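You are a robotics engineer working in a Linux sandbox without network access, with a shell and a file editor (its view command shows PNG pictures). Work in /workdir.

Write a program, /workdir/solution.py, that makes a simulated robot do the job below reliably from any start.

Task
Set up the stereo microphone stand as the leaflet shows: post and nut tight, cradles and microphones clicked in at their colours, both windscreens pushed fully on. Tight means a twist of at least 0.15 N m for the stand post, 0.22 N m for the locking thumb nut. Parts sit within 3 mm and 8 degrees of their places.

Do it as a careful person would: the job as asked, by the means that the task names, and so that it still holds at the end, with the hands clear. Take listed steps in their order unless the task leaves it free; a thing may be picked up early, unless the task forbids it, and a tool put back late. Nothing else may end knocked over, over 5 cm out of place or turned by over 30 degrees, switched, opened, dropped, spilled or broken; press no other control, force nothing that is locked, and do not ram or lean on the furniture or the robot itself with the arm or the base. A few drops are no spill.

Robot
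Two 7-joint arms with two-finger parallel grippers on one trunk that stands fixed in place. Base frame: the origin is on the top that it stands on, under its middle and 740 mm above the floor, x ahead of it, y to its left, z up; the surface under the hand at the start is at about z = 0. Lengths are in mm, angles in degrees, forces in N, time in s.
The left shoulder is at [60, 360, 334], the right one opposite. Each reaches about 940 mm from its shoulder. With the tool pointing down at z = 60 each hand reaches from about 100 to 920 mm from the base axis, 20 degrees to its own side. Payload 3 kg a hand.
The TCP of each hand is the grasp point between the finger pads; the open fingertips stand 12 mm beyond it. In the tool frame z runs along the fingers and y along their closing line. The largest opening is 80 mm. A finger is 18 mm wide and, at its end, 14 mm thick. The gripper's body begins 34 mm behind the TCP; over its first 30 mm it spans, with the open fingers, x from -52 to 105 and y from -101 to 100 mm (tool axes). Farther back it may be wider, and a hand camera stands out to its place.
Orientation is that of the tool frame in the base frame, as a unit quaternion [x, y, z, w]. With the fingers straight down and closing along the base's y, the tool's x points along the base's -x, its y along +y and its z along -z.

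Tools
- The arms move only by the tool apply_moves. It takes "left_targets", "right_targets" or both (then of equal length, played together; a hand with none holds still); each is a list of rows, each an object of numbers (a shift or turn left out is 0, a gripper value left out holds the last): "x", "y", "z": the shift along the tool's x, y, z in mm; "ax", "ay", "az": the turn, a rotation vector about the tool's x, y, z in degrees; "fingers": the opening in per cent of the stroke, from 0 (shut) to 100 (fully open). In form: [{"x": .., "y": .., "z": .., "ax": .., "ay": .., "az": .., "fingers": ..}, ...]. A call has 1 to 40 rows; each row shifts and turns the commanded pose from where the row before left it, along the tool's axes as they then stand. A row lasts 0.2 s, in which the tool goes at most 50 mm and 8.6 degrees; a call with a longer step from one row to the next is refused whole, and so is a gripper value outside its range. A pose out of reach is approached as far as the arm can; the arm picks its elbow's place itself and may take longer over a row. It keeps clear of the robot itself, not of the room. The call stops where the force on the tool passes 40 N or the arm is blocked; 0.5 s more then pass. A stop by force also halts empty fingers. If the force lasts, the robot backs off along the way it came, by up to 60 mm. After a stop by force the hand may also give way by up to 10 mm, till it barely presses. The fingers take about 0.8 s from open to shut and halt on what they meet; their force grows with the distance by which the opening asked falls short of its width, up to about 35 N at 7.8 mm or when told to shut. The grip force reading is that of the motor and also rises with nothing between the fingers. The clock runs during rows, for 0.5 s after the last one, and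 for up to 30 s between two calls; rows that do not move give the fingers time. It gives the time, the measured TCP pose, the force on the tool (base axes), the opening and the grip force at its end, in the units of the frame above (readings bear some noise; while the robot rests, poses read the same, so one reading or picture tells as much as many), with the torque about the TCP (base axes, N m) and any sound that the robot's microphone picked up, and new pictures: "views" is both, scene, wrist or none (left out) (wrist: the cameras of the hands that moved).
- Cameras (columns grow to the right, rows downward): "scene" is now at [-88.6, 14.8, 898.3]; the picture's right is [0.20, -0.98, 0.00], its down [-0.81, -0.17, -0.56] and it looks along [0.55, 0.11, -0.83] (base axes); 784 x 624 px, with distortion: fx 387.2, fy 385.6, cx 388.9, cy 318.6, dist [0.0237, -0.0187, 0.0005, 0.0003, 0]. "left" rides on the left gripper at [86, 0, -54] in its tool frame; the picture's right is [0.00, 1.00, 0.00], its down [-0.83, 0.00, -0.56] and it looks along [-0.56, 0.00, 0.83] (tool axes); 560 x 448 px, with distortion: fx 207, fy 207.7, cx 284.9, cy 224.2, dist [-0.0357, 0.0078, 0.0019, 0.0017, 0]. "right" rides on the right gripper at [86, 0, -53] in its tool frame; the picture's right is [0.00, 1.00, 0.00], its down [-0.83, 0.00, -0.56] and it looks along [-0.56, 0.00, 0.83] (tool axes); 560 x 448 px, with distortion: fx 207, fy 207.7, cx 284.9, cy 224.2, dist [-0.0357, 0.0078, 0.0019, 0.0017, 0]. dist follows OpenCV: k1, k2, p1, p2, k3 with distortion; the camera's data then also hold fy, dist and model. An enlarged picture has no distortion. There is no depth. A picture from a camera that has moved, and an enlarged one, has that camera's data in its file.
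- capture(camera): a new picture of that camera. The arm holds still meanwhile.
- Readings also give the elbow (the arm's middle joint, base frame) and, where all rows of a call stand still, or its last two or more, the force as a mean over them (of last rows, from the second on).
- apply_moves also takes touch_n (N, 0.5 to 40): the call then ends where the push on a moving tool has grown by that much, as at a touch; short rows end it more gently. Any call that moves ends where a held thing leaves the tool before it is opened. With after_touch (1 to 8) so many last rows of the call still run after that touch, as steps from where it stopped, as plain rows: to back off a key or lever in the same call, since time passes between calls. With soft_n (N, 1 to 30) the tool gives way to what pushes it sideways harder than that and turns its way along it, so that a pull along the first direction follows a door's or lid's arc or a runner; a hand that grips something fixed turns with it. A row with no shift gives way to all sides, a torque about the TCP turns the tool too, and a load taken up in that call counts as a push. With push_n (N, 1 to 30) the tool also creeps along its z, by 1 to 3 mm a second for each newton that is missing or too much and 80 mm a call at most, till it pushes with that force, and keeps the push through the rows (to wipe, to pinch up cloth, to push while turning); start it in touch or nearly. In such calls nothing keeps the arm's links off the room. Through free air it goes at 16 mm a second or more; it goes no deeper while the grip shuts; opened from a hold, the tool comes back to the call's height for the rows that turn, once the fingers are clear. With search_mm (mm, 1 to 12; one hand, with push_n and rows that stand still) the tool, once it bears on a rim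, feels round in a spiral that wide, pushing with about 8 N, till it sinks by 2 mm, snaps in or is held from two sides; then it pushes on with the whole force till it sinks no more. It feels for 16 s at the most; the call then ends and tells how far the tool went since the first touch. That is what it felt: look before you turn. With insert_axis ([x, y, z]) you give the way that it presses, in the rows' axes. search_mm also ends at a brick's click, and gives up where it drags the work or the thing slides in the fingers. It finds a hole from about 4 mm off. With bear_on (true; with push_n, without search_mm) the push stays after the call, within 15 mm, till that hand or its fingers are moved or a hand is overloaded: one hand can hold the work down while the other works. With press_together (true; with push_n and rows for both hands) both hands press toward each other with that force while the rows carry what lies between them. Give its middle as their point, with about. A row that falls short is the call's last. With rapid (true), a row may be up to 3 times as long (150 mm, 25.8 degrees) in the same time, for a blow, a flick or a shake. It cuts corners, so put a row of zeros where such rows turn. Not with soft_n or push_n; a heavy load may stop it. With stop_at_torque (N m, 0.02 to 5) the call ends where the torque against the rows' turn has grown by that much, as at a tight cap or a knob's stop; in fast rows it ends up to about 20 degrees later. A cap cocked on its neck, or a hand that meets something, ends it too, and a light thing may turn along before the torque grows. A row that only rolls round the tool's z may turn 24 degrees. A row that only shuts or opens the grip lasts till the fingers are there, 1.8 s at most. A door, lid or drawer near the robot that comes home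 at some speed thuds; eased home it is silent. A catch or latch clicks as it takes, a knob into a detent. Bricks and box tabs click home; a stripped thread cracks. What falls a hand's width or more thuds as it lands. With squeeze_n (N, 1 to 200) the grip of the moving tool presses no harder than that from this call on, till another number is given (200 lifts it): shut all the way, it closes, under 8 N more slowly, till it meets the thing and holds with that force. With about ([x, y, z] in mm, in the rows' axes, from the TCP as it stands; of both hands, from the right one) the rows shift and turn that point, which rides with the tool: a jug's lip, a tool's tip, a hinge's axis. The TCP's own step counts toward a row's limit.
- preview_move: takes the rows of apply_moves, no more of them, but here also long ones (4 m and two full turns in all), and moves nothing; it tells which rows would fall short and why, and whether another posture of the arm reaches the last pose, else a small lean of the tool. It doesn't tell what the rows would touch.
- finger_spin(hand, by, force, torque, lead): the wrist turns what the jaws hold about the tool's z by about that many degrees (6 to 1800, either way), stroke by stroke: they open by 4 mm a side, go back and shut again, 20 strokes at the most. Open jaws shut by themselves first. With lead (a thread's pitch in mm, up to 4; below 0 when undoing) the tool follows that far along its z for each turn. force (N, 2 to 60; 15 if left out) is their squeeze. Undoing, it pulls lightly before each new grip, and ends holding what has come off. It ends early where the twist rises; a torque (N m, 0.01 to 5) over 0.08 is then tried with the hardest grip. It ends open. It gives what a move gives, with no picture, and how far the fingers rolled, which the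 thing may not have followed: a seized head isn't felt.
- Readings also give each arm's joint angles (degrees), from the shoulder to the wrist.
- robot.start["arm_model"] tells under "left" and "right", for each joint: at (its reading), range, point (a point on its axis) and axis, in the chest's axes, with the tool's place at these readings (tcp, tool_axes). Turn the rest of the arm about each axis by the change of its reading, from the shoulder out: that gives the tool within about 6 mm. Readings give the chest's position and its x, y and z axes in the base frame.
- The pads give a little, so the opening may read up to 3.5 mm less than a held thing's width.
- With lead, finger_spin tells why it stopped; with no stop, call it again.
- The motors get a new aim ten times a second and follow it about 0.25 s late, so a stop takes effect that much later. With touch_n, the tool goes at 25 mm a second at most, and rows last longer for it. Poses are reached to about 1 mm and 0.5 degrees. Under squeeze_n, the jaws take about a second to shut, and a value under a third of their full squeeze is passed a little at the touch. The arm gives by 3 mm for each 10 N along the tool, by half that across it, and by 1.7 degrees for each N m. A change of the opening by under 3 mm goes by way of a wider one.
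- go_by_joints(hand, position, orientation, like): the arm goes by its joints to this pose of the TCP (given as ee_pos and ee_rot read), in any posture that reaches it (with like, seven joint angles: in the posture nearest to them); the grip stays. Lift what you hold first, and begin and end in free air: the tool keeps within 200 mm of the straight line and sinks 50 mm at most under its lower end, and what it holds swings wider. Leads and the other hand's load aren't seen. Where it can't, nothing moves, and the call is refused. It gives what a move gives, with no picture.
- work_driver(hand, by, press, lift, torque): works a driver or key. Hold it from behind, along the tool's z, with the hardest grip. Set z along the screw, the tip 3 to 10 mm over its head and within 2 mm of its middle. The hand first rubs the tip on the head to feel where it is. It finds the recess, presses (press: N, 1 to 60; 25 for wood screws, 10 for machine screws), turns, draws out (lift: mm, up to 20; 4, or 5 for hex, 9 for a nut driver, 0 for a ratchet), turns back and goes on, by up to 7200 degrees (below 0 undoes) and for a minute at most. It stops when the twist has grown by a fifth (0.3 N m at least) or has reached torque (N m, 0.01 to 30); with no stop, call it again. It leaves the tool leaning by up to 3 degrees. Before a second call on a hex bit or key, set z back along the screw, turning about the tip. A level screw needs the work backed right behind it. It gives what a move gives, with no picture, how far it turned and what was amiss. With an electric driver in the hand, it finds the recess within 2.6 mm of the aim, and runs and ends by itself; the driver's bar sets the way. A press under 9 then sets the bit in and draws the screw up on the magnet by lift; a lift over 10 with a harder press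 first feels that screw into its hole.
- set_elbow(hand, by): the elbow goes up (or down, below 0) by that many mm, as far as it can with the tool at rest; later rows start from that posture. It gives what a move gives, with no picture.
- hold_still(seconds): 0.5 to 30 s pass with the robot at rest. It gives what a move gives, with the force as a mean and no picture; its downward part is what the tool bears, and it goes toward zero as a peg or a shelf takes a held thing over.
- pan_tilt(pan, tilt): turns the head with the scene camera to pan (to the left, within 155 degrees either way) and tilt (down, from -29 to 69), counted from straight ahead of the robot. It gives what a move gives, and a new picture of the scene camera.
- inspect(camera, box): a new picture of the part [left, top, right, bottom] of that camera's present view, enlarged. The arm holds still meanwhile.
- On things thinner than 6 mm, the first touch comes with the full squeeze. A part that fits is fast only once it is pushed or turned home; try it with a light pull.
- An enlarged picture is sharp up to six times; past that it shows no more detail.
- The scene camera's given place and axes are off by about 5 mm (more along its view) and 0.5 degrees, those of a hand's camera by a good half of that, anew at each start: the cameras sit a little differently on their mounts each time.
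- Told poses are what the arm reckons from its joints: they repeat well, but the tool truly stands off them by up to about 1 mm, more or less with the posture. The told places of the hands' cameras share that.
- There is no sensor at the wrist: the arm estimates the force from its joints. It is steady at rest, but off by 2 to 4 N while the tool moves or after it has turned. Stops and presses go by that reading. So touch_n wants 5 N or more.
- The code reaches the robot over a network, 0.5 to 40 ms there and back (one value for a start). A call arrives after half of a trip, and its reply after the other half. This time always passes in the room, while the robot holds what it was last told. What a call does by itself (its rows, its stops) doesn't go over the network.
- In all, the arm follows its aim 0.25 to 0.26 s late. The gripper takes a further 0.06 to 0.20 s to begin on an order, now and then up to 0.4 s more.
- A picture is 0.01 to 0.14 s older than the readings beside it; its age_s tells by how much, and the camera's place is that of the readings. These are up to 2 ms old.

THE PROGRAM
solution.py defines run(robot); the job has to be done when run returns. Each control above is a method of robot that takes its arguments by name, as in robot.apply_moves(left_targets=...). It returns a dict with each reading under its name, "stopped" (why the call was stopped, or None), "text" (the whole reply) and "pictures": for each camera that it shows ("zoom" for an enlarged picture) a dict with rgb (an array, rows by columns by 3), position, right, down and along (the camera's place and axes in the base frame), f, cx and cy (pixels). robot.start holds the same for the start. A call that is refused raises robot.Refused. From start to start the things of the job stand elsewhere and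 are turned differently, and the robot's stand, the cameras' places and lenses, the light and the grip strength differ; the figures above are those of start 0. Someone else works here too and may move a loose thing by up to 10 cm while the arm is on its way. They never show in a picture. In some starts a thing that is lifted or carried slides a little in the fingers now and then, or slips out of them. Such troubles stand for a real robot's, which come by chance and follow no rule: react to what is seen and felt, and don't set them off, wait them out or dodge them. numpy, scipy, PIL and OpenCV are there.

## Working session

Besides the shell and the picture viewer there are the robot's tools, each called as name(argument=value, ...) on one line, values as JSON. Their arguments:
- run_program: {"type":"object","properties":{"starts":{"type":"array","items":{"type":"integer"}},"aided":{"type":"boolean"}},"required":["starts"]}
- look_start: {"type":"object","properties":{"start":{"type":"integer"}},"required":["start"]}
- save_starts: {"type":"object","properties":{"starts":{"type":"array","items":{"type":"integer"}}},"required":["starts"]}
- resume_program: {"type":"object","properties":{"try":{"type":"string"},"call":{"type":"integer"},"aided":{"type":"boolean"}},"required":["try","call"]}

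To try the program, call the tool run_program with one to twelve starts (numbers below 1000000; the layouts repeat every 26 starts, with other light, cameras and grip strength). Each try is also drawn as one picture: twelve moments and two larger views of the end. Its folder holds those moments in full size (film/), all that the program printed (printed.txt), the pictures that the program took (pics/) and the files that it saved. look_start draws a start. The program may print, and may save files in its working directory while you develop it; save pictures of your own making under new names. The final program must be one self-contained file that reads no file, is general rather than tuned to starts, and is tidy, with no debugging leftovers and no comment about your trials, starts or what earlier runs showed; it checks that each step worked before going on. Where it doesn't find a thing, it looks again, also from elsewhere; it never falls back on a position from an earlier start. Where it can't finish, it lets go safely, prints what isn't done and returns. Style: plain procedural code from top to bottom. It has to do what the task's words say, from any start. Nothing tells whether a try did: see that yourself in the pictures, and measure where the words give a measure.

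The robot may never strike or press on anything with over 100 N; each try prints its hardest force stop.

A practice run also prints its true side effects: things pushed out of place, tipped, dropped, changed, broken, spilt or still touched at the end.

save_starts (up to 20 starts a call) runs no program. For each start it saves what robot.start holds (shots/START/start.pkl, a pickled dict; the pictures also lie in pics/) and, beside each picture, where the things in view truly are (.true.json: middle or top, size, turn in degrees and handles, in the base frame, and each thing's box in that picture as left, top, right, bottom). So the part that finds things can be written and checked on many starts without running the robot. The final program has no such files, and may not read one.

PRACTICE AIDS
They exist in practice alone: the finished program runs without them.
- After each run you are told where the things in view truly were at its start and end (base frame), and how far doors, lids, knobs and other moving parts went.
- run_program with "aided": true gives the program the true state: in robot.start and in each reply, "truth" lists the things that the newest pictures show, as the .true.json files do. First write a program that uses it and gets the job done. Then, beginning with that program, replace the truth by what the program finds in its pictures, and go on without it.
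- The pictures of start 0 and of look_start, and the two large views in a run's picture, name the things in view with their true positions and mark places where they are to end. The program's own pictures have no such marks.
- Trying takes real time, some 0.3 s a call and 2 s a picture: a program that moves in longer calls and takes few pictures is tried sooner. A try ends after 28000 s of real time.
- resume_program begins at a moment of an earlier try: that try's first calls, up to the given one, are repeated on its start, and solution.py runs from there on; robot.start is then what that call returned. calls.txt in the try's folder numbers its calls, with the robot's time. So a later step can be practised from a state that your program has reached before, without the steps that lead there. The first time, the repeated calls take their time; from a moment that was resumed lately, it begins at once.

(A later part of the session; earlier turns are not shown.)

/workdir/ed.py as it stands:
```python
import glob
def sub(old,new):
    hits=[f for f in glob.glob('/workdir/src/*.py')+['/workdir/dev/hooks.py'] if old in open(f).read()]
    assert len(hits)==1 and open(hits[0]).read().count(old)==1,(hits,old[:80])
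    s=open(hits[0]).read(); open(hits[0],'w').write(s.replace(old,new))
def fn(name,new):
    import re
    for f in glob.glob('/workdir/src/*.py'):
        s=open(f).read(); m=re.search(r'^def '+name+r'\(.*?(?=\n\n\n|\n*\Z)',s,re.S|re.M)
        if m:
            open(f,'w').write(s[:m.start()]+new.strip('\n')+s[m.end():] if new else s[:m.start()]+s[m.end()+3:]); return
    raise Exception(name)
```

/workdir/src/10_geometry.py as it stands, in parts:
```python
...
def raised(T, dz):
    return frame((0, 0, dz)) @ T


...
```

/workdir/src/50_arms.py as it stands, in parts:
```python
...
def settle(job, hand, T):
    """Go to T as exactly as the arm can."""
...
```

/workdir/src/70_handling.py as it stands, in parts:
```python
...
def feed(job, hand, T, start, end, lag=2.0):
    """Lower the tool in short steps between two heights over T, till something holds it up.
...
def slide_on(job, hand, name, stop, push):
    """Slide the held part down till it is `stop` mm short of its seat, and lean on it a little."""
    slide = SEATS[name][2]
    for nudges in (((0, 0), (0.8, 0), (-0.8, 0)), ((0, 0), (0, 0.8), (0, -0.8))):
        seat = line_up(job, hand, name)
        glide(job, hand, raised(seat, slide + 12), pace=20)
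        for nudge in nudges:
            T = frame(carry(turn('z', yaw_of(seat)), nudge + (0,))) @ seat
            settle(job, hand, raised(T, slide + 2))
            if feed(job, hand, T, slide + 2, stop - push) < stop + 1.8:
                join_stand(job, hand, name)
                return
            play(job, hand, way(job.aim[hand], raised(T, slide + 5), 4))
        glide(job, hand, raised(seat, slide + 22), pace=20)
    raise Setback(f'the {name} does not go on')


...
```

```bash
cd /workdir && PYTHONPATH=/workdir python3 - <<'E'
from ed import *
sub('''            settle(job, hand, raised(T, slide + 2))
            if feed(job, hand, T, slide + 2, stop - push) < stop + 1.8:
''','''            settle(job, hand, raised(T, slide + 2))
            clips = job.clips
            if feed(job, hand, T, slide + 2, stop - push) < stop + 1.8 or job.clips > clips:
''')
E
cat dev/exp_drop.py; cat /tmp/a.txt; for s in 85 86 88; do grep -B4 -A9 "slipped out" runs/031_start$s/log.txt | grep -v "plan\|near\|=====" | cut -c1-230; done
```

```text
# ======== EXPERIMENT: drop parts on purpose
_fetch = fetch
_dropped = set()
def fetch(job, name):
    rng = _D.setdefault('rng', np.random.default_rng(int(job.robot.start['pictures']['scene']['rgb'].sum()) % 100000))
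    chance = _OPT['drop'][name.split()[-1]]
    if name not in _dropped:
        _dropped.add(name)
        if rng.random() < chance:
            hand = best_hand(job, name, job.place[name])[1]
            pick_up(job, hand, name)
            pitch = rng.uniform(0, {'bar': 8, 'microphone': 15, 'post': 15}.get(name.split()[-1], 45))
            T = raised(job.aim[hand], 8) @ frame((rng.uniform(-12, 12), rng.uniform(-12, 12), 0)) @ turn('y', pitch) @ turn('x', rng.uniform(-12, 12))
            glide(job, hand, T)
            _log('  DROP', name, round(pitch))
            del job.held[hand]
            set_fingers(job, hand, width(job, hand) + 6)
            raise Setback(f'(dropped the {name})')
    return _fetch(job, name)
031_start85 5:0/-0 2/-1 4s | 6:0/-0 2/2 4s | 6:0/-0 3/-1 5s | 7:0/-0 2/0 5s | 8:0/-0 3/1 7s | 9:0/0 3/-1 7s | 10:0/0 6/0 8s
[234 546s]   closed 26.6 [-0.35  0.39  0.02  0.02  0.11  0.07] [-0.6, -1.0, -1.0]
[235 547s] >>> Setback: the white cradle slipped out of the fingers.
[236 548s]   ! apply_moves ['stopped in row 1 (left hand): the held thing left the tool; the commanded pose is now the measured one']
[236 548s] >>> Setback: the left arm was stopped in row 1 (left hand): the held thing left the tool; the commanded pose is now the measured one.
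[243 553s]   TRUE crad[491,398,28]/-111/0
[169 348s]   closed 30.9 [ 0.25 -0.09 -0.19 -0.03 -0.23  0.2 ] [-1.5, -0.1, -0.4]
[170 349s] >>> Setback: the nut slipped out of the fingers.
[171 350s]   ! apply_moves ['stopped in row 3 (left hand): the held thing left the tool; the commanded pose is now the measured one']
[171 350s] >>> Setback: the left arm was stopped in row 3 (left hand): the held thing left the tool; the commanded pose is now the measured one.
[179 357s]   TRUE nut[585,297,17]/100/0
--
[302 612s]   closed 18.9 [ 0.4   0.35  0.18 -0.08 -0.11  0.28] [-0.1, -0.5, -0.9]
[303 613s] >>> Setback: the red microphone slipped out of the fingers.
[304 614s]   ! apply_moves ['stopped in row 1 (right hand): the held thing left the tool; the commanded pose is now the measured one']
[304 614s] >>> Setback: the left arm was stopped in row 1 (right hand): the held thing left the tool; the commanded pose is now the measured one.
[311 619s]   TRUE micr[566,-251,24]/-132/17
[275 591s]   closed 18.8 [-0.14 -0.26 -0.16 -0.06 -0.08 -0.16] [0.1, -1.3, -0.8]
[276 592s] >>> Setback: the red microphone slipped out of the fingers.
[277 593s]   ! apply_moves ['stopped in row 1 (right hand): the held thing left the tool; the commanded pose is now the measured one']
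[277 593s] >>> Setback: the left arm was stopped in row 1 (right hand): the held thing left the tool; the commanded pose is now the measured one.
[285 601s]   TRUE 
```

run_program(starts=[97,98,99,100,101,102,103,104,105,106,107,108], aided=true)

```text
start 97: the program ran to its end; ended at 1211 s after 661 calls; force stops 0; side effects: none; picture: runs/032_start97/film.png
truly, at the start (base frame, mm): microphone stand foot middle [542.0, 17.0, 30.0], turned 144.0 degrees; damping ring middle [600.0, 352.0, 14.0], turned 115.0 degrees; stereo bar middle [448.0, 250.0, 31.0], turned 90.0 degrees; foam windscreen middle [464.0, -267.0, 32.0], turned 90.0 degrees; foam windscreen middle [464.0, -207.0, 32.0], turned 90.0 degrees; stand post middle [443.0, -140.0, 71.0], turned 90.0 degrees; locking thumb nut middle [691.0, 142.0, 17.0], turned 93.0 degrees; microphone cradle middle [546.0, 256.0, 28.0], turned 126.0 degrees; white banded microphone middle [585.0, -167.0, 24.0], turned 168.0 degrees; microphone cradle middle [548.0, 154.0, 28.0], turned 61.0 degrees; red banded microphone middle [590.0, -264.0, 31.0], turned 90.0 degrees; microphone caddy middle [533.0, -200.0, 19.0], turned 90.0 degrees; bar rest middle [448.0, 250.0, 15.0], turned 90.0 degrees; green patch plug middle [421.0, -421.0, 7.0], turned 71.0 degrees; microphone project board middle [553.0, 20.0, 5.0], turned 90.0 degrees; green patch plug middle [421.0, -469.0, 7.0], turned -71.0 degrees
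truly, at the end (base frame, mm): microphone stand foot middle [542.0, 17.0, 30.0], turned 144.0 degrees; damping ring middle [542.0, 17.0, 134.0], turned 68.0 degrees; stereo bar middle [543.0, 16.0, 148.0], turned -16.0 degrees; foam windscreen middle [599.0, -58.0, 179.0], turned -16.0 degrees; foam windscreen middle [455.0, -17.0, 179.0], turned -16.0 degrees; stand post middle [542.0, 17.0, 96.0], turned 103.0 degrees; locking thumb nut middle [542.0, 17.0, 154.0], turned 67.0 degrees; microphone cradle middle [471.0, 37.0, 166.0], turned -16.0 degrees; white banded microphone middle [470.0, 35.0, 180.0], turned -16.0 degrees; microphone cradle middle [615.0, -5.0, 166.0], turned -16.0 degrees; red banded microphone middle [614.0, -6.0, 180.0], turned -16.0 degrees; green patch plug middle [421.0, -421.0, 7.0], turned 71.0 degrees; green patch plug middle [421.0, -469.0, 7.0], turned -71.0 degrees; green synthesiser lead middle [312.0, -445.0, 3.0]; bar rest middle [448.0, 250.0, 15.0], turned 90.0 degrees; microphone caddy middle [533.0, -200.0, 19.0], turned 90.0 degrees
The post is on.
The ring is on.
The bar is on.
The nut is on.
The red cradle is on.
The white cradle is on.
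The red microphone is on.
Setback: (dropped the white microphone).
Setback: the white microphone has moved.
The white microphone is on.
The first windscreen is on.
The second windscreen is on.
The stand is set up.
calls 661 clock 1210.6 real 3130 cpu 319

start 98: the program ran to its end; ended at 1862 s after 1160 calls; force stops 0; side effects: none; picture: runs/032_start98/film.png
truly, at the start (base frame, mm): microphone stand foot middle [437.0, 78.0, 30.0], turned -11.0 degrees; damping ring middle [632.0, 116.0, 14.0], turned 113.0 degrees; stereo bar middle [398.0, 300.0, 31.0], turned 90.0 degrees; foam windscreen middle [414.0, -217.0, 32.0], turned 90.0 degrees; foam windscreen middle [414.0, -157.0, 32.0], turned 90.0 degrees; stand post middle [393.0, -90.0, 71.0], turned 90.0 degrees; locking thumb nut middle [601.0, 217.0, 17.0], turned 178.0 degrees; microphone cradle middle [549.0, 395.0, 28.0], turned -34.0 degrees; white banded microphone middle [585.0, -117.0, 24.0], turned -159.0 degrees; microphone cradle middle [467.0, 281.0, 28.0], turned -156.0 degrees; red banded microphone middle [565.0, -270.0, 19.0], turned 103.0 degrees; microphone caddy middle [483.0, -150.0, 19.0], turned 90.0 degrees; bar rest middle [398.0, 300.0, 15.0], turned 90.0 degrees; microphone project board middle [503.0, 70.0, 5.0], turned 90.0 degrees; green patch plug middle [371.0, -371.0, 7.0], turned 71.0 degrees
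truly, at the end (base frame, mm): microphone stand foot middle [438.0, 77.0, 30.0], turned -11.0 degrees; damping ring middle [438.0, 76.0, 134.0], turned 108.0 degrees; stereo bar middle [438.0, 76.0, 148.0], turned -31.0 degrees; foam windscreen middle [473.0, -11.0, 179.0], turned -31.0 degrees; foam windscreen middle [345.0, 66.0, 179.0], turned -31.0 degrees; stand post middle [438.0, 77.0, 96.0], turned 90.0 degrees; locking thumb nut middle [438.0, 77.0, 154.0], turned 140.0 degrees; microphone cradle middle [374.0, 114.0, 166.0], turned -31.0 degrees; white banded microphone middle [373.0, 113.0, 180.0], turned -31.0 degrees; microphone cradle middle [503.0, 37.0, 166.0], turned -31.0 degrees; red banded microphone middle [501.0, 35.0, 180.0], turned -31.0 degrees; green patch plug middle [371.0, -419.0, 7.0], turned -71.0 degrees; green patch plug middle [371.0, -371.0, 7.0], turned 71.0 degrees; bar rest middle [398.0, 301.0, 15.0], turned 91.0 degrees; green synthesiser lead middle [262.0, -395.0, 3.0]; microphone caddy middle [483.0, -151.0, 19.0], turned 90.0 degrees
The post is on.
Setback: (dropped the ring).
Setback: the fingers did not close on the part alone.
The ring is on.
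Setback: (dropped the bar).
The bar is on.
The nut is on.
Setback: (dropped the red cradle).
Setback: (dropped the white cradle).
The red cradle is on.
The white cradle is on.
The red microphone is on.
The white microphone is on.
Setback: (dropped the first windscreen).
Setback: the second windscreen does not go on.
The first windscreen is on.
The second windscreen is on.
The stand is set up.
calls 1160 clock 1862.0 real 4265 cpu 310

start 99: the program ran to its end; ended at 577 s after 179 calls; force stops 0; side effects: none; picture: runs/032_start99/film.png
truly, at the start (base frame, mm): microphone stand foot middle [593.0, 67.0, 30.0], turned 84.0 degrees; damping ring middle [604.0, 343.0, 14.0], turned 67.0 degrees; stereo bar middle [398.0, 300.0, 31.0], turned 90.0 degrees; foam windscreen middle [414.0, -217.0, 32.0], turned 90.0 degrees; foam windscreen middle [414.0, -157.0, 32.0], turned 90.0 degrees; stand post middle [393.0, -90.0, 71.0], turned 90.0 degrees; locking thumb nut middle [620.0, 257.0, 17.0], turned 9.0 degrees; microphone cradle middle [507.0, 321.0, 28.0], turned 109.0 degrees; white banded microphone middle [606.0, -144.0, 24.0], turned 32.0 degrees; microphone cradle middle [507.0, 260.0, 28.0], turned -22.0 degrees; red banded microphone middle [564.0, -298.0, 21.0], turned 179.0 degrees; microphone caddy middle [483.0, -150.0, 19.0], turned 90.0 degrees; bar rest middle [398.0, 300.0, 15.0], turned 90.0 degrees; microphone project board middle [503.0, 70.0, 5.0], turned 90.0 degrees; microphone stand leaflet middle [222.0, 107.0, 133.0], turned 88.0 degrees; green patch plug middle [371.0, -371.0, 7.0], turned 71.0 degrees
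truly, at the end (base frame, mm): microphone stand foot middle [593.0, 67.0, 30.0], turned 84.0 degrees; damping ring middle [604.0, 343.0, 14.0], turned 67.0 degrees; stereo bar middle [398.0, 300.0, 31.0], turned 90.0 degrees; foam windscreen middle [414.0, -217.0, 32.0], turned 90.0 degrees; foam windscreen middle [414.0, -157.0, 32.0], turned 90.0 degrees; stand post middle [312.0, -118.0, 15.0], turned -13.0 degrees; locking thumb nut middle [620.0, 257.0, 17.0], turned 9.0 degrees; microphone cradle middle [507.0, 321.0, 28.0], turned 109.0 degrees; white banded microphone middle [606.0, -144.0, 24.0], turned 33.0 degrees; microphone cradle middle [507.0, 260.0, 28.0], turned -22.0 degrees; red banded microphone middle [564.0, -298.0, 21.0], turned 179.0 degrees; green patch plug middle [371.0, -419.0, 7.0], turned -71.0 degrees; green patch plug middle [371.0, -371.0, 7.0], turned 71.0 degrees; bar rest middle [398.0, 300.0, 15.0], turned 90.0 degrees; green synthesiser lead middle [262.0, -395.0, 3.0]; microphone caddy middle [483.0, -150.0, 19.0], turned 90.0 degrees
Setback: (dropped the post).
Setback: the right hand has no room to take the post.
Setback: the right hand has no room to take the post.
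Setback: the post is not where it was.
Setback: the right hand has no room to take the post.
Setback: the right hand has no room to take the post.
Setback: the right hand has no room to take the post.
Not done: post, ring, bar, nut, red cradle, white cradle, red microphone, white microphone, first windscreen, second windscreen.
calls 179 clock 576.5 real 2747 cpu 724

start 100: the program ran to its end; ended at 661 s after 230 calls; force stops 0; side effects: none; picture: runs/032_start100/film.png
truly, at the start (base frame, mm): microphone stand foot middle [529.0, 92.0, 30.0], turned 167.0 degrees; damping ring middle [661.0, 95.0, 14.0], turned 165.0 degrees; stereo bar middle [398.0, 300.0, 31.0], turned 90.0 degrees; foam windscreen middle [414.0, -217.0, 32.0], turned 90.0 degrees; foam windscreen middle [414.0, -157.0, 32.0], turned 90.0 degrees; stand post middle [393.0, -90.0, 71.0], turned 90.0 degrees; locking thumb nut middle [649.0, 262.0, 17.0], turned 28.0 degrees; microphone cradle middle [471.0, 310.0, 28.0], turned 178.0 degrees; white banded microphone middle [540.0, -154.0, 31.0], turned 90.0 degrees; microphone cradle middle [519.0, 279.0, 28.0], turned 152.0 degrees; red banded microphone middle [570.0, -297.0, 19.0], turned -100.0 degrees; microphone caddy middle [483.0, -150.0, 19.0], turned 90.0 degrees; bar rest middle [398.0, 300.0, 15.0], turned 90.0 degrees; green patch plug middle [371.0, -371.0, 7.0], turned 71.0 degrees; green patch plug middle [371.0, -419.0, 7.0], turned -71.0 degrees; microphone project board middle [503.0, 70.0, 5.0], turned 90.0 degrees
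truly, at the end (base frame, mm): microphone stand foot middle [529.0, 92.0, 30.0], turned 167.0 degrees; damping ring middle [661.0, 95.0, 14.0], turned 165.0 degrees; stereo bar middle [398.0, 300.0, 31.0], turned 90.0 degrees; foam windscreen middle [414.0, -217.0, 32.0], turned 90.0 degrees; foam windscreen middle [414.0, -157.0, 32.0], turned 90.0 degrees; stand post middle [408.0, 93.0, 21.0], turned -37.0 degrees; locking thumb nut middle [649.0, 262.0, 17.0], turned 28.0 degrees; microphone cradle middle [471.0, 310.0, 28.0], turned 178.0 degrees; white banded microphone middle [540.0, -154.0, 31.0], turned 90.0 degrees; microphone cradle middle [519.0, 279.0, 28.0], turned 152.0 degrees; red banded microphone middle [570.0, -297.0, 19.0], turned -100.0 degrees; green patch plug middle [371.0, -419.0, 7.0], turned -71.0 degrees; green patch plug middle [371.0, -371.0, 7.0], turned 71.0 degrees; bar rest middle [398.0, 300.0, 15.0], turned 90.0 degrees; green synthesiser lead middle [262.0, -395.0, 3.0]; microphone caddy middle [483.0, -150.0, 19.0], turned 90.0 degrees
Setback: (dropped the post).
Setback: the post has moved.
Setback: the post has moved.
Setback: the post is not where it was.
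Setback: the post is not where it was.
Setback: the post has moved.
Setback: the right hand has no room to take the post.
Not done: post, ring, bar, nut, red cradle, white cradle, red microphone, white microphone, first windscreen, second windscreen.
calls 230 clock 660.9 real 2769 cpu 674

start 101: the program ran to its end; ended at 407 s after 111 calls; force stops 0; side effects: none; picture: runs/032_start101/film.png
truly, at the start (base frame, mm): microphone stand foot middle [613.0, 91.0, 30.0], turned 72.0 degrees; damping ring middle [637.0, 383.0, 14.0], turned -45.0 degrees; stereo bar middle [448.0, 300.0, 31.0], turned 90.0 degrees; foam windscreen middle [464.0, -217.0, 32.0], turned 90.0 degrees; foam windscreen middle [464.0, -157.0, 32.0], turned 90.0 degrees; stand post middle [443.0, -90.0, 71.0], turned 90.0 degrees; locking thumb nut middle [700.0, 252.0, 17.0], turned -24.0 degrees; microphone cradle middle [538.0, 345.0, 28.0], turned 90.0 degrees; white banded microphone middle [594.0, -108.0, 24.0], turned -113.0 degrees; microphone cradle middle [566.0, 280.0, 28.0], turned -97.0 degrees; red banded microphone middle [578.0, -291.0, 19.0], turned 72.0 degrees; bar rest middle [448.0, 300.0, 15.0], turned 90.0 degrees; microphone caddy middle [533.0, -150.0, 19.0], turned 90.0 degrees; green patch plug middle [421.0, -371.0, 7.0], turned 71.0 degrees; green patch plug middle [421.0, -419.0, 7.0], turned -71.0 degrees; microphone project board middle [553.0, 70.0, 5.0], turned 90.0 degrees
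truly, at the end (base frame, mm): microphone stand foot middle [613.0, 91.0, 30.0], turned 72.0 degrees; damping ring middle [637.0, 383.0, 14.0], turned -45.0 degrees; stereo bar middle [448.0, 300.0, 31.0], turned 90.0 degrees; foam windscreen middle [464.0, -217.0, 32.0], turned 90.0 degrees; foam windscreen middle [464.0, -157.0, 32.0], turned 90.0 degrees; stand post middle [376.0, -149.0, 12.0], turned -180.0 degrees; locking thumb nut middle [700.0, 252.0, 17.0], turned -24.0 degrees; microphone cradle middle [538.0, 345.0, 28.0], turned 90.0 degrees; white banded microphone middle [594.0, -108.0, 24.0], turned -113.0 degrees; microphone cradle middle [566.0, 280.0, 28.0], turned -97.0 degrees; red banded microphone middle [578.0, -291.0, 19.0], turned 72.0 degrees; green patch plug middle [421.0, -419.0, 7.0], turned -71.0 degrees; green patch plug middle [421.0, -371.0, 7.0], turned 71.0 degrees; bar rest middle [448.0, 300.0, 15.0], turned 90.0 degrees; green synthesiser lead middle [312.0, -395.0, 3.0]; microphone caddy middle [533.0, -150.0, 19.0], turned 90.0 degrees
Setback: (dropped the post).
Setback: the right hand has no room to take the post.
Setback: the right hand has no room to take the post.
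Setback: the right hand has no room to take the post.
Setback: the right hand has no room to take the post.
Setback: the right hand has no room to take the post.
Setback: the right hand has no room to take the post.
Not done: post, ring, bar, nut, red cradle, white cradle, red microphone, white microphone, first windscreen, second windscreen.
calls 111 clock 406.6 real 2388 cpu 571

start 102: the program ran to its end; ended at 634 s after 227 calls; force stops 0; side effects: none; picture: runs/032_start102/film.png
truly, at the start (base frame, mm): microphone stand foot middle [522.0, -4.0, 30.0], turned 69.0 degrees; damping ring middle [657.0, -68.0, 14.0], turned 142.0 degrees; stereo bar middle [402.0, 215.0, 31.0], turned 90.0 degrees; foam windscreen middle [419.0, -301.0, 32.0], turned 90.0 degrees; foam windscreen middle [419.0, -241.0, 32.0], turned 90.0 degrees; stand post middle [398.0, -175.0, 71.0], turned 90.0 degrees; locking thumb nut middle [610.0, 278.0, 17.0], turned 145.0 degrees; microphone cradle middle [487.0, 316.0, 28.0], turned 56.0 degrees; white banded microphone middle [545.0, -238.0, 31.0], turned 90.0 degrees; microphone cradle middle [490.0, 162.0, 28.0], turned 65.0 degrees; red banded microphone middle [545.0, -298.0, 31.0], turned 90.0 degrees; microphone caddy middle [488.0, -235.0, 19.0], turned 90.0 degrees; bar rest middle [402.0, 215.0, 15.0], turned 90.0 degrees; microphone project board middle [507.0, -15.0, 5.0], turned 90.0 degrees; green patch plug middle [371.0, -471.0, 7.0], turned 71.0 degrees; green patch plug middle [371.0, -519.0, 7.0], turned -71.0 degrees
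truly, at the end (base frame, mm): microphone stand foot middle [522.0, -4.0, 30.0], turned 69.0 degrees; damping ring middle [657.0, -68.0, 14.0], turned 142.0 degrees; stereo bar middle [402.0, 215.0, 31.0], turned 90.0 degrees; foam windscreen middle [419.0, -302.0, 32.0], turned 90.0 degrees; foam windscreen middle [419.0, -242.0, 32.0], turned 90.0 degrees; stand post middle [320.0, -194.0, 15.0], turned -23.0 degrees; locking thumb nut middle [610.0, 278.0, 17.0], turned 145.0 degrees; microphone cradle middle [487.0, 316.0, 28.0], turned 56.0 degrees; white banded microphone middle [545.0, -238.0, 31.0], turned 90.0 degrees; microphone cradle middle [490.0, 162.0, 28.0], turned 65.0 degrees; red banded microphone middle [545.0, -298.0, 31.0], turned 90.0 degrees; green patch plug middle [371.0, -471.0, 7.0], turned 71.0 degrees; green patch plug middle [371.0, -519.0, 7.0], turned -71.0 degrees; microphone caddy middle [488.0, -235.0, 19.0], turned 90.0 degrees; green synthesiser lead middle [262.0, -495.0, 3.0]; bar rest middle [402.0, 215.0, 15.0], turned 90.0 degrees
Setback: (dropped the post).
Setback: the post has moved.
Setback: the left hand has no room to take the post.
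Setback: the right hand has no room to take the post.
Setback: the post is not where it was.
Setback: the right hand has no room to take the post.
Setback: the right hand has no room to take the post.
Not done: post, ring, bar, nut, red cradle, white cradle, red microphone, white microphone, first windscreen, second windscreen.
calls 227 clock 634.1 real 2994 cpu 868

start 103: the program ran to its end; ended at 409 s after 115 calls; force stops 0; side effects: none; picture: runs/032_start103/film.png
truly, at the start (base frame, mm): microphone stand foot middle [646.0, -20.0, 30.0], turned -22.0 degrees; damping ring middle [491.0, -98.0, 14.0], turned -65.0 degrees; stereo bar middle [456.0, 212.0, 31.0], turned 90.0 degrees; foam windscreen middle [469.0, -305.0, 32.0], turned 90.0 degrees; foam windscreen middle [469.0, -245.0, 32.0], turned 90.0 degrees; stand post middle [449.0, -178.0, 71.0], turned 90.0 degrees; locking thumb nut middle [592.0, 189.0, 17.0], turned 163.0 degrees; microphone cradle middle [547.0, 257.0, 28.0], turned 90.0 degrees; white banded microphone middle [584.0, -207.0, 24.0], turned -94.0 degrees; microphone cradle middle [565.0, 118.0, 28.0], turned -164.0 degrees; red banded microphone middle [639.0, -279.0, 24.0], turned -85.0 degrees; microphone caddy middle [538.0, -238.0, 19.0], turned 90.0 degrees; green patch plug middle [421.0, -471.0, 7.0], turned 71.0 degrees; bar rest middle [456.0, 212.0, 15.0], turned 90.0 degrees; green patch plug middle [421.0, -519.0, 7.0], turned -71.0 degrees; microphone stand leaflet middle [268.0, -78.0, 133.0], turned 93.0 degrees
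truly, at the end (base frame, mm): microphone stand foot middle [646.0, -20.0, 30.0], turned -22.0 degrees; damping ring middle [491.0, -98.0, 14.0], turned -65.0 degrees; stereo bar middle [456.0, 212.0, 31.0], turned 90.0 degrees; foam windscreen middle [469.0, -305.0, 32.0], turned 90.0 degrees; foam windscreen middle [469.0, -245.0, 32.0], turned 90.0 degrees; stand post middle [377.0, -142.0, 12.0], turned 2.0 degrees; locking thumb nut middle [592.0, 189.0, 17.0], turned 163.0 degrees; microphone cradle middle [547.0, 257.0, 28.0], turned 90.0 degrees; white banded microphone middle [584.0, -207.0, 24.0], turned -94.0 degrees; microphone cradle middle [565.0, 118.0, 28.0], turned -164.0 degrees; red banded microphone middle [639.0, -279.0, 24.0], turned -85.0 degrees; green patch plug middle [421.0, -471.0, 7.0], turned 71.0 degrees; green patch plug middle [421.0, -519.0, 7.0], turned -71.0 degrees; green synthesiser lead middle [312.0, -495.0, 3.0]; microphone caddy middle [538.0, -238.0, 19.0], turned 90.0 degrees; bar rest middle [456.0, 212.0, 15.0], turned 90.0 degrees
Setback: (dropped the post).
Setback: the right hand has no room to take the post.
Setback: the right hand has no room to take the post.
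Setback: the right hand has no room to take the post.
Setback: the right hand has no room to take the post.
Setback: the right hand has no room to take the post.
Setback: the right hand has no room to take the post.
Not done: post, ring, bar, nut, red cradle, white cradle, red microphone, white microphone, first windscreen, second windscreen.
calls 115 clock 409.1 real 2216 cpu 531

start 104: the program ran to its end; ended at 831 s after 316 calls; force stops 0; side effects: sp nut on the floor; picture: runs/032_start104/film.png
truly, at the start (base frame, mm): microphone stand foot middle [527.0, 70.0, 30.0], turned -155.0 degrees; damping ring middle [387.0, -8.0, 14.0], turned -93.0 degrees; stereo bar middle [398.0, 300.0, 31.0], turned 90.0 degrees; foam windscreen middle [414.0, -217.0, 32.0], turned 90.0 degrees; foam windscreen middle [414.0, -157.0, 32.0], turned 90.0 degrees; stand post middle [393.0, -90.0, 71.0], turned 90.0 degrees; locking thumb nut middle [588.0, 387.0, 17.0], turned 102.0 degrees; microphone cradle middle [486.0, 442.0, 28.0], turned -60.0 degrees; white banded microphone middle [527.0, -137.0, 24.0], turned -145.0 degrees; microphone cradle middle [490.0, 374.0, 28.0], turned -38.0 degrees; red banded microphone middle [540.0, -214.0, 31.0], turned 90.0 degrees; microphone caddy middle [483.0, -150.0, 19.0], turned 90.0 degrees; bar rest middle [398.0, 300.0, 15.0], turned 90.0 degrees; microphone project board middle [503.0, 70.0, 5.0], turned 90.0 degrees; green patch plug middle [371.0, -371.0, 7.0], turned 71.0 degrees; microphone stand leaflet middle [212.0, 103.0, 133.0], turned 92.0 degrees
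truly, at the end (base frame, mm): microphone stand foot middle [527.0, 70.0, 30.0], turned -155.0 degrees; damping ring middle [527.0, 70.0, 134.0], turned 170.0 degrees; stereo bar middle [527.0, 70.0, 148.0], turned -22.0 degrees; foam windscreen middle [414.0, -217.0, 32.0], turned 90.0 degrees; foam windscreen middle [414.0, -157.0, 32.0], turned 90.0 degrees; stand post middle [527.0, 70.0, 96.0], turned 84.0 degrees; locking thumb nut middle [2176.0, -580.0, -732.0], turned 87.0 degrees; microphone cradle middle [486.0, 442.0, 28.0], turned -60.0 degrees; white banded microphone middle [527.0, -137.0, 24.0], turned -145.0 degrees; microphone cradle middle [490.0, 374.0, 28.0], turned -38.0 degrees; red banded microphone middle [540.0, -214.0, 31.0], turned 90.0 degrees; green patch plug middle [371.0, -419.0, 7.0], turned -71.0 degrees; green patch plug middle [371.0, -371.0, 7.0], turned 71.0 degrees; bar rest middle [398.0, 300.0, 15.0], turned 90.0 degrees; green synthesiser lead middle [262.0, -395.0, 3.0]; microphone caddy middle [483.0, -150.0, 19.0], turned 90.0 degrees
The post is on.
The ring is on.
Setback: (dropped the bar).
The bar is on.
Setback: (dropped the nut).
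Setback: the nut is not seen in its place.
Setback: the nut has moved.
Setback: the nut has moved.
Setback: the nut has moved.
Setback: the nut is not where it was.
Setback: the nut has moved.
Not done: nut, red cradle, white cradle, red microphone, white microphone, first windscreen, second windscreen.
calls 316 clock 830.7 real 2209 cpu 298

start 105: the program ran to its end; ended at 1268 s after 713 calls; force stops 0; side effects: none; picture: runs/032_start105/film.png
truly, at the start (base frame, mm): microphone stand foot middle [484.0, 40.0, 30.0], turned 11.0 degrees; damping ring middle [577.0, 193.0, 14.0], turned -135.0 degrees; stereo bar middle [460.0, 286.0, 31.0], turned 90.0 degrees; foam windscreen middle [476.0, -231.0, 32.0], turned 90.0 degrees; foam windscreen middle [476.0, -171.0, 32.0], turned 90.0 degrees; stand post middle [455.0, -104.0, 71.0], turned 90.0 degrees; locking thumb nut middle [711.0, 201.0, 17.0], turned 5.0 degrees; microphone cradle middle [552.0, 262.0, 28.0], turned -67.0 degrees; white banded microphone middle [665.0, -152.0, 24.0], turned -19.0 degrees; microphone cradle middle [640.0, 245.0, 28.0], turned 125.0 degrees; red banded microphone middle [664.0, -295.0, 22.0], turned 9.0 degrees; bar rest middle [460.0, 286.0, 15.0], turned 90.0 degrees; microphone caddy middle [545.0, -164.0, 19.0], turned 90.0 degrees; microphone project board middle [565.0, 56.0, 5.0], turned 90.0 degrees; green patch plug middle [421.0, -371.0, 7.0], turned 71.0 degrees; green patch plug middle [421.0, -419.0, 7.0], turned -71.0 degrees
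truly, at the end (base frame, mm): microphone stand foot middle [483.0, 38.0, 30.0], turned 12.0 degrees; damping ring middle [483.0, 38.0, 134.0], turned -67.0 degrees; stereo bar middle [484.0, 38.0, 148.0], turned -23.0 degrees; foam windscreen middle [393.0, 15.0, 179.0], turned -23.0 degrees; foam windscreen middle [530.0, -43.0, 179.0], turned -24.0 degrees; stand post middle [483.0, 38.0, 96.0], turned 97.0 degrees; locking thumb nut middle [483.0, 38.0, 154.0], turned -46.0 degrees; microphone cradle middle [415.0, 67.0, 166.0], turned -23.0 degrees; white banded microphone middle [414.0, 65.0, 180.0], turned -23.0 degrees; microphone cradle middle [553.0, 8.0, 166.0], turned -23.0 degrees; red banded microphone middle [552.0, 6.0, 180.0], turned -24.0 degrees; green patch plug middle [421.0, -419.0, 7.0], turned -71.0 degrees; green patch plug middle [421.0, -371.0, 7.0], turned 71.0 degrees; bar rest middle [460.0, 286.0, 15.0], turned 90.0 degrees; green synthesiser lead middle [312.0, -395.0, 3.0]; microphone caddy middle [544.0, -165.0, 19.0], turned 90.0 degrees
The post is on.
The ring is on.
The bar is on.
The nut is on.
The red cradle is on.
The white cradle is on.
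The red microphone is on.
The white microphone is on.
Setback: (dropped the first windscreen).
Setback: (dropped the second windscreen).
The first windscreen is on.
The second windscreen is on.
The stand is set up.
calls 713 clock 1268.5 real 3109 cpu 288

start 106: the program ran to its end; ended at 1531 s after 377 calls; force stops 0; side effects: none; picture: runs/032_start106/film.png
truly, at the start (base frame, mm): microphone stand foot middle [444.0, 69.0, 30.0], turned 68.0 degrees; damping ring middle [481.0, 438.0, 14.0], turned 92.0 degrees; stereo bar middle [398.0, 300.0, 31.0], turned 90.0 degrees; foam windscreen middle [414.0, -217.0, 32.0], turned 90.0 degrees; foam windscreen middle [414.0, -157.0, 32.0], turned 90.0 degrees; stand post middle [393.0, -90.0, 71.0], turned 90.0 degrees; locking thumb nut middle [578.0, 226.0, 17.0], turned -87.0 degrees; microphone cradle middle [499.0, 347.0, 28.0], turned -142.0 degrees; white banded microphone middle [540.0, -154.0, 31.0], turned 90.0 degrees; microphone cradle middle [488.0, 275.0, 28.0], turned 90.0 degrees; red banded microphone middle [536.0, -294.0, 19.0], turned 78.0 degrees; microphone caddy middle [483.0, -150.0, 19.0], turned 90.0 degrees; bar rest middle [398.0, 300.0, 15.0], turned 90.0 degrees; microphone project board middle [503.0, 70.0, 5.0], turned 90.0 degrees; green patch plug middle [371.0, -371.0, 7.0], turned 71.0 degrees
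truly, at the end (base frame, mm): microphone stand foot middle [444.0, 68.0, 30.0], turned 67.0 degrees; damping ring middle [445.0, 68.0, 134.0], turned -26.0 degrees; stereo bar middle [444.0, 67.0, 148.0], turned -112.0 degrees; foam windscreen middle [414.0, -217.0, 32.0], turned 90.0 degrees; foam windscreen middle [414.0, -157.0, 32.0], turned 90.0 degrees; stand post middle [444.0, 68.0, 96.0], turned 91.0 degrees; locking thumb nut middle [444.0, 68.0, 154.0], turned -52.0 degrees; microphone cradle middle [499.0, 347.0, 28.0], turned -142.0 degrees; white banded microphone middle [540.0, -154.0, 31.0], turned 90.0 degrees; microphone cradle middle [488.0, 275.0, 28.0], turned 90.0 degrees; red banded microphone middle [536.0, -294.0, 19.0], turned 78.0 degrees; green patch plug middle [371.0, -419.0, 7.0], turned -71.0 degrees; green patch plug middle [371.0, -371.0, 7.0], turned 71.0 degrees; bar rest middle [398.0, 300.0, 15.0], turned 90.0 degrees; green synthesiser lead middle [262.0, -395.0, 3.0]; microphone caddy middle [483.0, -150.0, 19.0], turned 90.0 degrees
The post is on.
The ring is on.
Setback: (dropped the bar).
The bar is on.
Setback: (dropped the nut).
Setback: the nut does not get tight.
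Setback: the nut does not get tight.
Setback: the nut does not get tight.
Setback: the nut does not get tight.
Setback: the nut does not get tight.
Setback: the nut is not seen in its place.
Not done: nut, red cradle, white cradle, red microphone, white microphone, first windscreen, second windscreen.
calls 377 clock 1531.1 real 3482 cpu 181

start 107: the program ran to its end; ended at 342 s after 118 calls; force stops 0; side effects: none; picture: runs/032_start107/film.png
truly, at the start (base frame, mm): microphone stand foot middle [441.0, 13.0, 30.0], turned 118.0 degrees; damping ring middle [500.0, 170.0, 14.0], turned 50.0 degrees; stereo bar middle [402.0, 246.0, 31.0], turned 90.0 degrees; foam windscreen middle [421.0, -271.0, 32.0], turned 91.0 degrees; foam windscreen middle [421.0, -211.0, 32.0], turned 90.0 degrees; stand post middle [399.0, -144.0, 71.0], turned 90.0 degrees; locking thumb nut middle [618.0, 226.0, 17.0], turned 67.0 degrees; microphone cradle middle [473.0, 267.0, 28.0], turned 24.0 degrees; white banded microphone middle [547.0, -207.0, 31.0], turned 90.0 degrees; microphone cradle middle [493.0, 221.0, 28.0], turned 90.0 degrees; red banded microphone middle [619.0, -335.0, 19.0], turned 161.0 degrees; microphone caddy middle [490.0, -204.0, 19.0], turned 90.0 degrees; microphone project board middle [509.0, 16.0, 5.0], turned 90.0 degrees; green patch plug middle [371.0, -421.0, 7.0], turned 71.0 degrees; bar rest middle [402.0, 246.0, 15.0], turned 90.0 degrees; green patch plug middle [371.0, -469.0, 7.0], turned -71.0 degrees
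truly, at the end (base frame, mm): microphone stand foot middle [441.0, 13.0, 30.0], turned 118.0 degrees; damping ring middle [500.0, 170.0, 14.0], turned 50.0 degrees; stereo bar middle [402.0, 246.0, 31.0], turned 90.0 degrees; foam windscreen middle [421.0, -271.0, 32.0], turned 91.0 degrees; foam windscreen middle [421.0, -211.0, 32.0], turned 91.0 degrees; stand post middle [397.0, -56.0, 21.0], turned 49.0 degrees; locking thumb nut middle [618.0, 226.0, 17.0], turned 67.0 degrees; microphone cradle middle [473.0, 267.0, 28.0], turned 24.0 degrees; white banded microphone middle [547.0, -207.0, 31.0], turned 90.0 degrees; microphone cradle middle [493.0, 221.0, 28.0], turned 90.0 degrees; red banded microphone middle [619.0, -335.0, 19.0], turned 161.0 degrees; green patch plug middle [371.0, -421.0, 7.0], turned 71.0 degrees; green patch plug middle [371.0, -469.0, 7.0], turned -71.0 degrees; bar rest middle [402.0, 246.0, 15.0], turned 90.0 degrees; green synthesiser lead middle [262.0, -445.0, 3.0]; microphone caddy middle [490.0, -204.0, 19.0], turned 90.0 degrees
Setback: (dropped the post).
Setback: the right hand has no room to take the post.
Setback: the right hand has no room to take the post.
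Setback: the right hand has no room to take the post.
Setback: the right hand has no room to take the post.
Setback: the right hand has no room to take the post.
Setback: the right hand has no room to take the post.
Not done: post, ring, bar, nut, red cradle, white cradle, red microphone, white microphone, first windscreen, second windscreen.
calls 118 clock 341.8 real 1667 cpu 353

start 108: the program ran to its end; ended at 1727 s after 955 calls; force stops 2, the hardest at 40 N; side effects: none; picture: runs/032_start108/film.png
truly, at the start (base frame, mm): microphone stand foot middle [502.0, 67.0, 30.0], turned -110.0 degrees; damping ring middle [603.0, 333.0, 14.0], turned -61.0 degrees; stereo bar middle [400.0, 282.0, 31.0], turned 90.0 degrees; foam windscreen middle [415.0, -235.0, 32.0], turned 90.0 degrees; foam windscreen middle [415.0, -175.0, 32.0], turned 90.0 degrees; stand post middle [394.0, -108.0, 71.0], turned 90.0 degrees; locking thumb nut middle [575.0, 274.0, 17.0], turned -45.0 degrees; microphone cradle middle [467.0, 321.0, 28.0], turned 179.0 degrees; white banded microphone middle [530.0, -163.0, 24.0], turned 39.0 degrees; microphone cradle middle [467.0, 253.0, 28.0], turned 164.0 degrees; red banded microphone middle [565.0, -340.0, 19.0], turned -27.0 degrees; microphone caddy middle [484.0, -168.0, 19.0], turned 90.0 degrees; bar rest middle [400.0, 282.0, 15.0], turned 90.0 degrees; microphone project board middle [504.0, 52.0, 5.0], turned 90.0 degrees; microphone stand leaflet middle [229.0, 110.0, 133.0], turned 90.0 degrees; green patch plug middle [371.0, -371.0, 7.0], turned 71.0 degrees
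truly, at the end (base frame, mm): microphone stand foot middle [501.0, 67.0, 30.0], turned -111.0 degrees; damping ring middle [501.0, 66.0, 134.0], turned -57.0 degrees; stereo bar middle [501.0, 66.0, 148.0], turned -24.0 degrees; foam windscreen middle [410.0, 45.0, 179.0], turned -24.0 degrees; foam windscreen middle [547.0, -15.0, 179.0], turned -24.0 degrees; stand post middle [501.0, 67.0, 96.0], turned 111.0 degrees; locking thumb nut middle [501.0, 67.0, 154.0], turned 136.0 degrees; microphone cradle middle [433.0, 97.0, 166.0], turned -24.0 degrees; white banded microphone middle [432.0, 95.0, 180.0], turned -24.0 degrees; microphone cradle middle [570.0, 36.0, 166.0], turned -24.0 degrees; red banded microphone middle [569.0, 34.0, 180.0], turned 156.0 degrees; green patch plug middle [371.0, -419.0, 7.0], turned -71.0 degrees; green patch plug middle [371.0, -371.0, 7.0], turned 71.0 degrees; bar rest middle [400.0, 282.0, 15.0], turned 90.0 degrees; green synthesiser lead middle [262.0, -395.0, 3.0]; microphone caddy middle [484.0, -168.0, 19.0], turned 90.0 degrees
The post is on.
Setback: (dropped the ring).
The ring is on.
The bar is on.
Setback: (dropped the nut).
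Setback: the nut is not seen in its place.
The nut is on.
The red cradle is on.
The white cradle is on.
Setback: the right arm does not reach [507. 293. 330.].
Setback: the right arm was stopped in row 2 (right hand): the force on the tool passed its limit at 40 N (the readings are from after the stop); the commanded pose is now the measured one.
Setback: go_by_joints was refused: it found no way there; nothing moved.
Setback: go_by_joints was refused: it found no way there; nothing moved.
Setback: go_by_joints was refused: it found no way there; nothing moved.
Setback: go_by_joints was refused: it found no way there; nothing moved.
Setback: go_by_joints was refused: it found no way there; nothing moved.
Setback: go_by_joints was refused: it found no way there; nothing moved.
Setback: go_by_joints was refused: it found no way there; nothing moved.
Setback: go_by_joints was refused: it found no way there; nothing moved.
Setback: go_by_joints was refused: it found no way there; nothing moved.
Setback: go_by_joints was refused: it found no way there; nothing moved.
Setback: go_by_joints was refused: it found no way there; nothing moved.
Setback: go_by_joints was refused: it found no way there; nothing moved.
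Setback: go_by_joints was refused: it found no way there; nothing moved.
Setback: go_by_joints was refused: it found no way there; nothing moved.
Setback: go_by_joints was refused: it found no way there; nothing moved.
Setback: go_by_joints was refused: it found no way there; nothing moved.
Setback: the right arm was stopped in row 2 (right hand): the force on the tool passed its limit at 40 N (the readings are from after the stop); the commanded pose is now the measured one.
The white microphone is on.
The red microphone is on.
The first windscreen is on.
Setback: (dropped the second windscreen).
The second windscreen is on.
The stand is set up.
calls 939 clock 1726.8 real 3902 cpu 332
```

```bash
cd /workdir; grep -l "slipped out" runs/*/log.txt | while read f; do echo -n "$(echo $f | cut -d/ -f2): "; grep -o "the [a-z ]* slipped" $f | tr '\n' ';'; echo; done; for s in 104 106 108; do echo "--- $s"; sed -n '/DROP nut/,$p' runs/032_start$s/log.txt | cut -c1-190 | grep -v "near \(red\|white\|first\|second\)" | head -24; done
```

```text
030_start81: the red cradle slipped;
031_start85: the white cradle slipped;
031_start86: the nut slipped;the red microphone slipped;
031_start88: the red microphone slipped;
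--- 104
[188 383s]   DROP nut 18
[189 385s] >>> Setback: (dropped the nut).
[192 389s] ===== nut real 1145
[196 389s]   TRUE nut[541,392,17]/73/180
[196 389s]   near nut 0.35 [496.6 450.5   9. ] z[-0. -0.  1.] xb0.0 moved [-8.4 -7.5  0. ]
[196 389s]   near nut 0.15 [375.  248.9   9. ] z[0. 0. 1.] xb-0.0 moved [2.  0.9 0. ]
[196 389s]   near nut 0.00 [535.  74.   9.] z[0. 0. 1.] xb0.0 moved [0. 0. 0.]
[196 389s]   near nut 0.20 [537.7 121.4   9. ] z[-0.  0.  1.] xb0.0 moved [-3.3 -0.6 -0. ]
[196 389s]   near nut 0.00 [659.8  70.    9. ] z[-0.  0.  1.] xb0.0 moved [1.8 2.  0. ]
[196 389s]   near nut 0.00 [625.  83.   9.] z[0. 0. 1.] xb0.0 moved [0. 0. 0.]
[196 389s]   near nut 0.25 [ 567.2 -150.3   14. ] z[-0.  0.  1.] xb0.0 moved [-0.8  0.7 -0. ]
[196 389s]   near nut 0.35 [ 513.  -147.9   14. ] z[-0. -0.  1.] xb-0.0 moved [-1.   0.1 -0. ]
[196 389s]   near nut 0.23 [ 585.5 -228.5   14. ] z[ 0. -0.  1.] xb0.0 moved [-0.5  0.5 -0. ]
[196 389s]   near nut 0.25 [500.7 -64.9  14. ] z[-0.  0.  1.] xb0.0 moved [-1.3 -0.9  0. ]
[196 389s]   afresh nut [534.9 389.3  30. ] z[-0. -0. -1.] xb0.0 [0.84, 0.83, 0.35, 0.35, 0.25] 1.3s
[198 398s]   near nut 0.86 [540.6 393.2  25.2] z[-0.    0.01 -1.  ] xb0.0 moved [ 5.7  4.  -4.8]
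[198 398s]   plan nut left 68.2 [540.6 393.2  25.8] z[-0.79  0.   -0.61] xb-179.5 (51.5, 31.5) 0.2s
[200 400s]   plan nut left 7.5 [541.2 392.7  24.2] z[-0.11  0.02 -0.99] xb164.9 (51.5, 31.5) 0.2s
[204 408s]   closed 31.0 [-0.11 -0.16 -0.26 -0.03 -0.03 -0.15] [-2.3, 1.8, 5.6]
[210 415s]   close post 2 0.86 [527.4  70.4  39.7] z[0. 0. 1.] xb-21.3 d [ 0.3 -0.6  0.2  0.   0.  -0. ] 0.2s
[211 415s]   close nut 1 0.49 [546.6  91.5 175.5] z[-0.05  0.04  1.  ] xb-21.2 d [-2.1 -0.3  1.5 -0.  -3.6 -0. ] 0.1s
[215 419s]   feed 9 4.7 -> 4.6 [525.4  72.  169.4] z[-0.05  0.04 -1.  ] xb143.8 [-1.5, 0.9, 0.7]
[222 426s]   close nut 2 0.40 [523.3  75.4 151. ] z[0. 0. 1.] xb-21.3 d [-4.   4.6 -0.3  0.   0.  -0. ] 0.2s
[222 426s]   move_stand [523.1  75.4   8.5] z[0. 0. 1.] xb-21.3
--- 106
[194 392s]   DROP nut 6
[195 394s] >>> Setback: (dropped the nut).
[198 399s] ===== nut real 1255
[202 399s]   TRUE nut[530,213,17]/-58/180
[202 399s]   near nut 0.31 [515.2 357.    9. ] z[0. 0. 1.] xb-0.0 moved [-1.8  0.   0. ]
[202 399s]   near nut 0.33 [515.2 357.    9. ] z[0. 0. 1.] xb-0.0 moved [-4.8 -3.   0. ]
[202 399s]   near nut 0.17 [376.9 249.5   9. ] z[0. 0. 1.] xb0.0 moved [-2.1  0.5 -0. ]
[202 399s]   near nut 0.00 [448.  72.   9.] z[0. 0. 1.] xb0.0 moved [0. 0. 0.]
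[202 399s]   near nut 0.00 [533.1  78.4   9. ] z[-0.  0.  1.] xb0.0 moved [-1.9 -2.6 -0. ]
[202 399s]   near nut 0.00 [448. 123.   9.] z[0. 0. 1.] xb0.0 moved [0. 0. 0.]
[202 399s]   near nut 0.26 [ 564.6 -213.2   14. ] z[0. 0. 1.] xb0.0 moved [-3.4 -0.2 -0. ]
[202 399s]   near nut 0.27 [ 469.6 -281.1    9. ] z[ 0. -0.  1.] xb0.0 moved [ 0.6 -2.1 -0. ]
[202 399s]   near nut 0.24 [ 501.  -213.4   14. ] z[0. 0. 1.] xb0.0 moved [-4.  -0.4 -0. ]
[202 399s]   near nut 0.15 [ 583.7 -180.1   14. ] z[ 0. -0.  1.] xb0.0 moved [-2.3 -0.1 -0. ]
[202 399s]   afresh nut [527.2 211.8  30. ] z[-0. -0. -1.] xb0.0 [0.87, 0.87, 0.33, 0.31, 0.27] 1.4s
[204 407s]   near nut 0.81 [530.5 213.1  24.7] z[ 0.   -0.01 -1.  ] xb-0.0 moved [ 3.3  1.2 -5.3]
[204 407s]   near nut 0.74 [530.5 213.   23. ] z[ 0.09 -0.02 -1.  ] xb0.0 moved [ 2.3 -0.1 -1.9]
[204 407s]   near nut 0.76 [530.5 213.   23. ] z[ 0.09 -0.02 -1.  ] xb0.1 moved [-9.7 -3.1 -2. ]
[204 407s]   near nut 0.40 [535.6 222.6  25.2] z[-0.51 -0.86 -0.04] xb-121.4 moved [ 3.3 -0.4  0. ]
[204 407s]   near nut 0.27 [524.7 216.8  22.7] z[ 0.84 -0.55 -0.02] xb-33.6 moved [-6.4 -5.8 -2.2]
[204 407s]   near nut 0.80 [530.6 213.1  24.1] z[ 0.01 -0.   -1.  ] xb180.0 moved [-1.4  0.  -0.9]
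[204 407s]   near nut 0.80 [530.6 213.1  24.1] z[ 0.01 -0.   -1.  ] xb180.0 moved [-10.4  -3.   -0.9]
[204 407s]   near nut 0.00 [444.4  68.3 146.5] z[0. 0. 1.] xb-29.7 moved [0. 0. 0.]
[204 407s]   afresh nut [530.5 213.1  24.7] z[ 0.   -0.01 -1.  ] xb-0.0 [0.8, 0.8, 0.76, 0.74, 0.4] 0.8s
--- 108
[183 376s]   DROP nut 17
[184 377s] >>> Setback: (dropped the nut).
[187 383s] ===== nut real 1272
[191 383s]   TRUE nut[528,281,17]/-151/180
[191 383s]   near nut 0.20 [380.1 229.7   9. ] z[-0.  0.  1.] xb-0.0 moved [3.1 0.7 0. ]
[191 383s]   near nut 0.28 [679.4 579.9  -0. ] z[ 0. -0.  1.] xb0.0 moved [-0.6 -0.1 -0. ]
[191 383s]   near nut 0.32 [680.1 431.5  -0. ] z[ 0. -0.  1.] xb0.0 moved [ 3.1  4.5 -0. ]
[191 383s]   near nut 0.00 [638.  61.   9.] z[0. 0. 1.] xb0.0 moved [0. 0. 0.]
[191 383s]   near nut 0.00 [596.  79.   9.] z[0. 0. 1.] xb0.0 moved [0. 0. 0.]
[191 383s]   near nut 0.00 [567.7  91.2   9. ] z[-0.  0.  1.] xb-0.0 moved [-1.3 -2.8 -0. ]
[191 383s]   near nut 0.41 [ 490.1 -121.7   14. ] z[-0.  0.  1.] xb0.0 moved [ 5.1 -8.7 -0. ]
[191 383s]   near nut 0.34 [ 581.8 -295.4    9. ] z[0. 0. 1.] xb0.0 moved [ 0.8 -2.4 -0. ]
[191 383s]   near nut 0.23 [ 568.6 -170.2   14. ] z[0. 0. 1.] xb-0.0 moved [-0.4 -0.2 -0. ]
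[191 383s]   near nut 0.46 [ 489.8 -121.2   14. ] z[ 0. -0.  1.] xb0.0 moved [ 4.8 -8.2 -0. ]
[191 383s]   near nut 0.17 [ 507.9 -229.9   14. ] z[-0. -0.  1.] xb0.0 moved [-1.1  3.1 -0. ]
[191 383s]   afresh nut [524.3 279.4  30. ] z[-0. -0. -1.] xb0.0 [0.9, 0.46, 0.41, 0.34, 0.32] 1.5s
[193 392s]   near nut 0.86 [527.8 281.1  25.5] z[ 0.  0. -1.] xb0.0 moved [ 3.5  1.7 -4.5]
[193 392s]   plan nut left 68.1 [527.8 281.1  25.6] z[-0.76  0.21 -0.61] xb165.3 (51.5, 31.5) 0.2s
[195 395s]   plan nut left 6.8 [528.8 281.4  24.3] z[-0.08 -0.01 -1.  ] xb-180.0 (51.5, 31.5) 0.2s
[201 405s]   closed 31.3 [-0.14  0.23  0.08 -0.04  0.2  -0.04] [-0.7, 0.7, 1.7]
[207 411s]   close post 2 0.35 [502.   67.3  39.8] z[0. 0. 1.] xb-23.7 d [-0.3  0.5 -0.6  0.   0.  -0. ] 0.2s
[208 411s]   close nut 1 0.48 [522.1  88.2 176.6] z[-0.02  0.02  1.  ] xb-38.6 d [-1.3  0.5  1.1  0.  -1.6 -0. ] 0.1s
[216 419s]   feed 9 4.7 -> 4.5 [500.5  68.  169. ] z[-0.02  0.02 -1.  ] xb141.4 [-1.1, -0.3, -0.5]
[223 426s]   close nut 2 0.34 [498.2  73.  151.3] z[0. 0. 1.] xb-23.7 d [-4.   5.3 -0.1  0.   0.  -0. ] 0.2s
```

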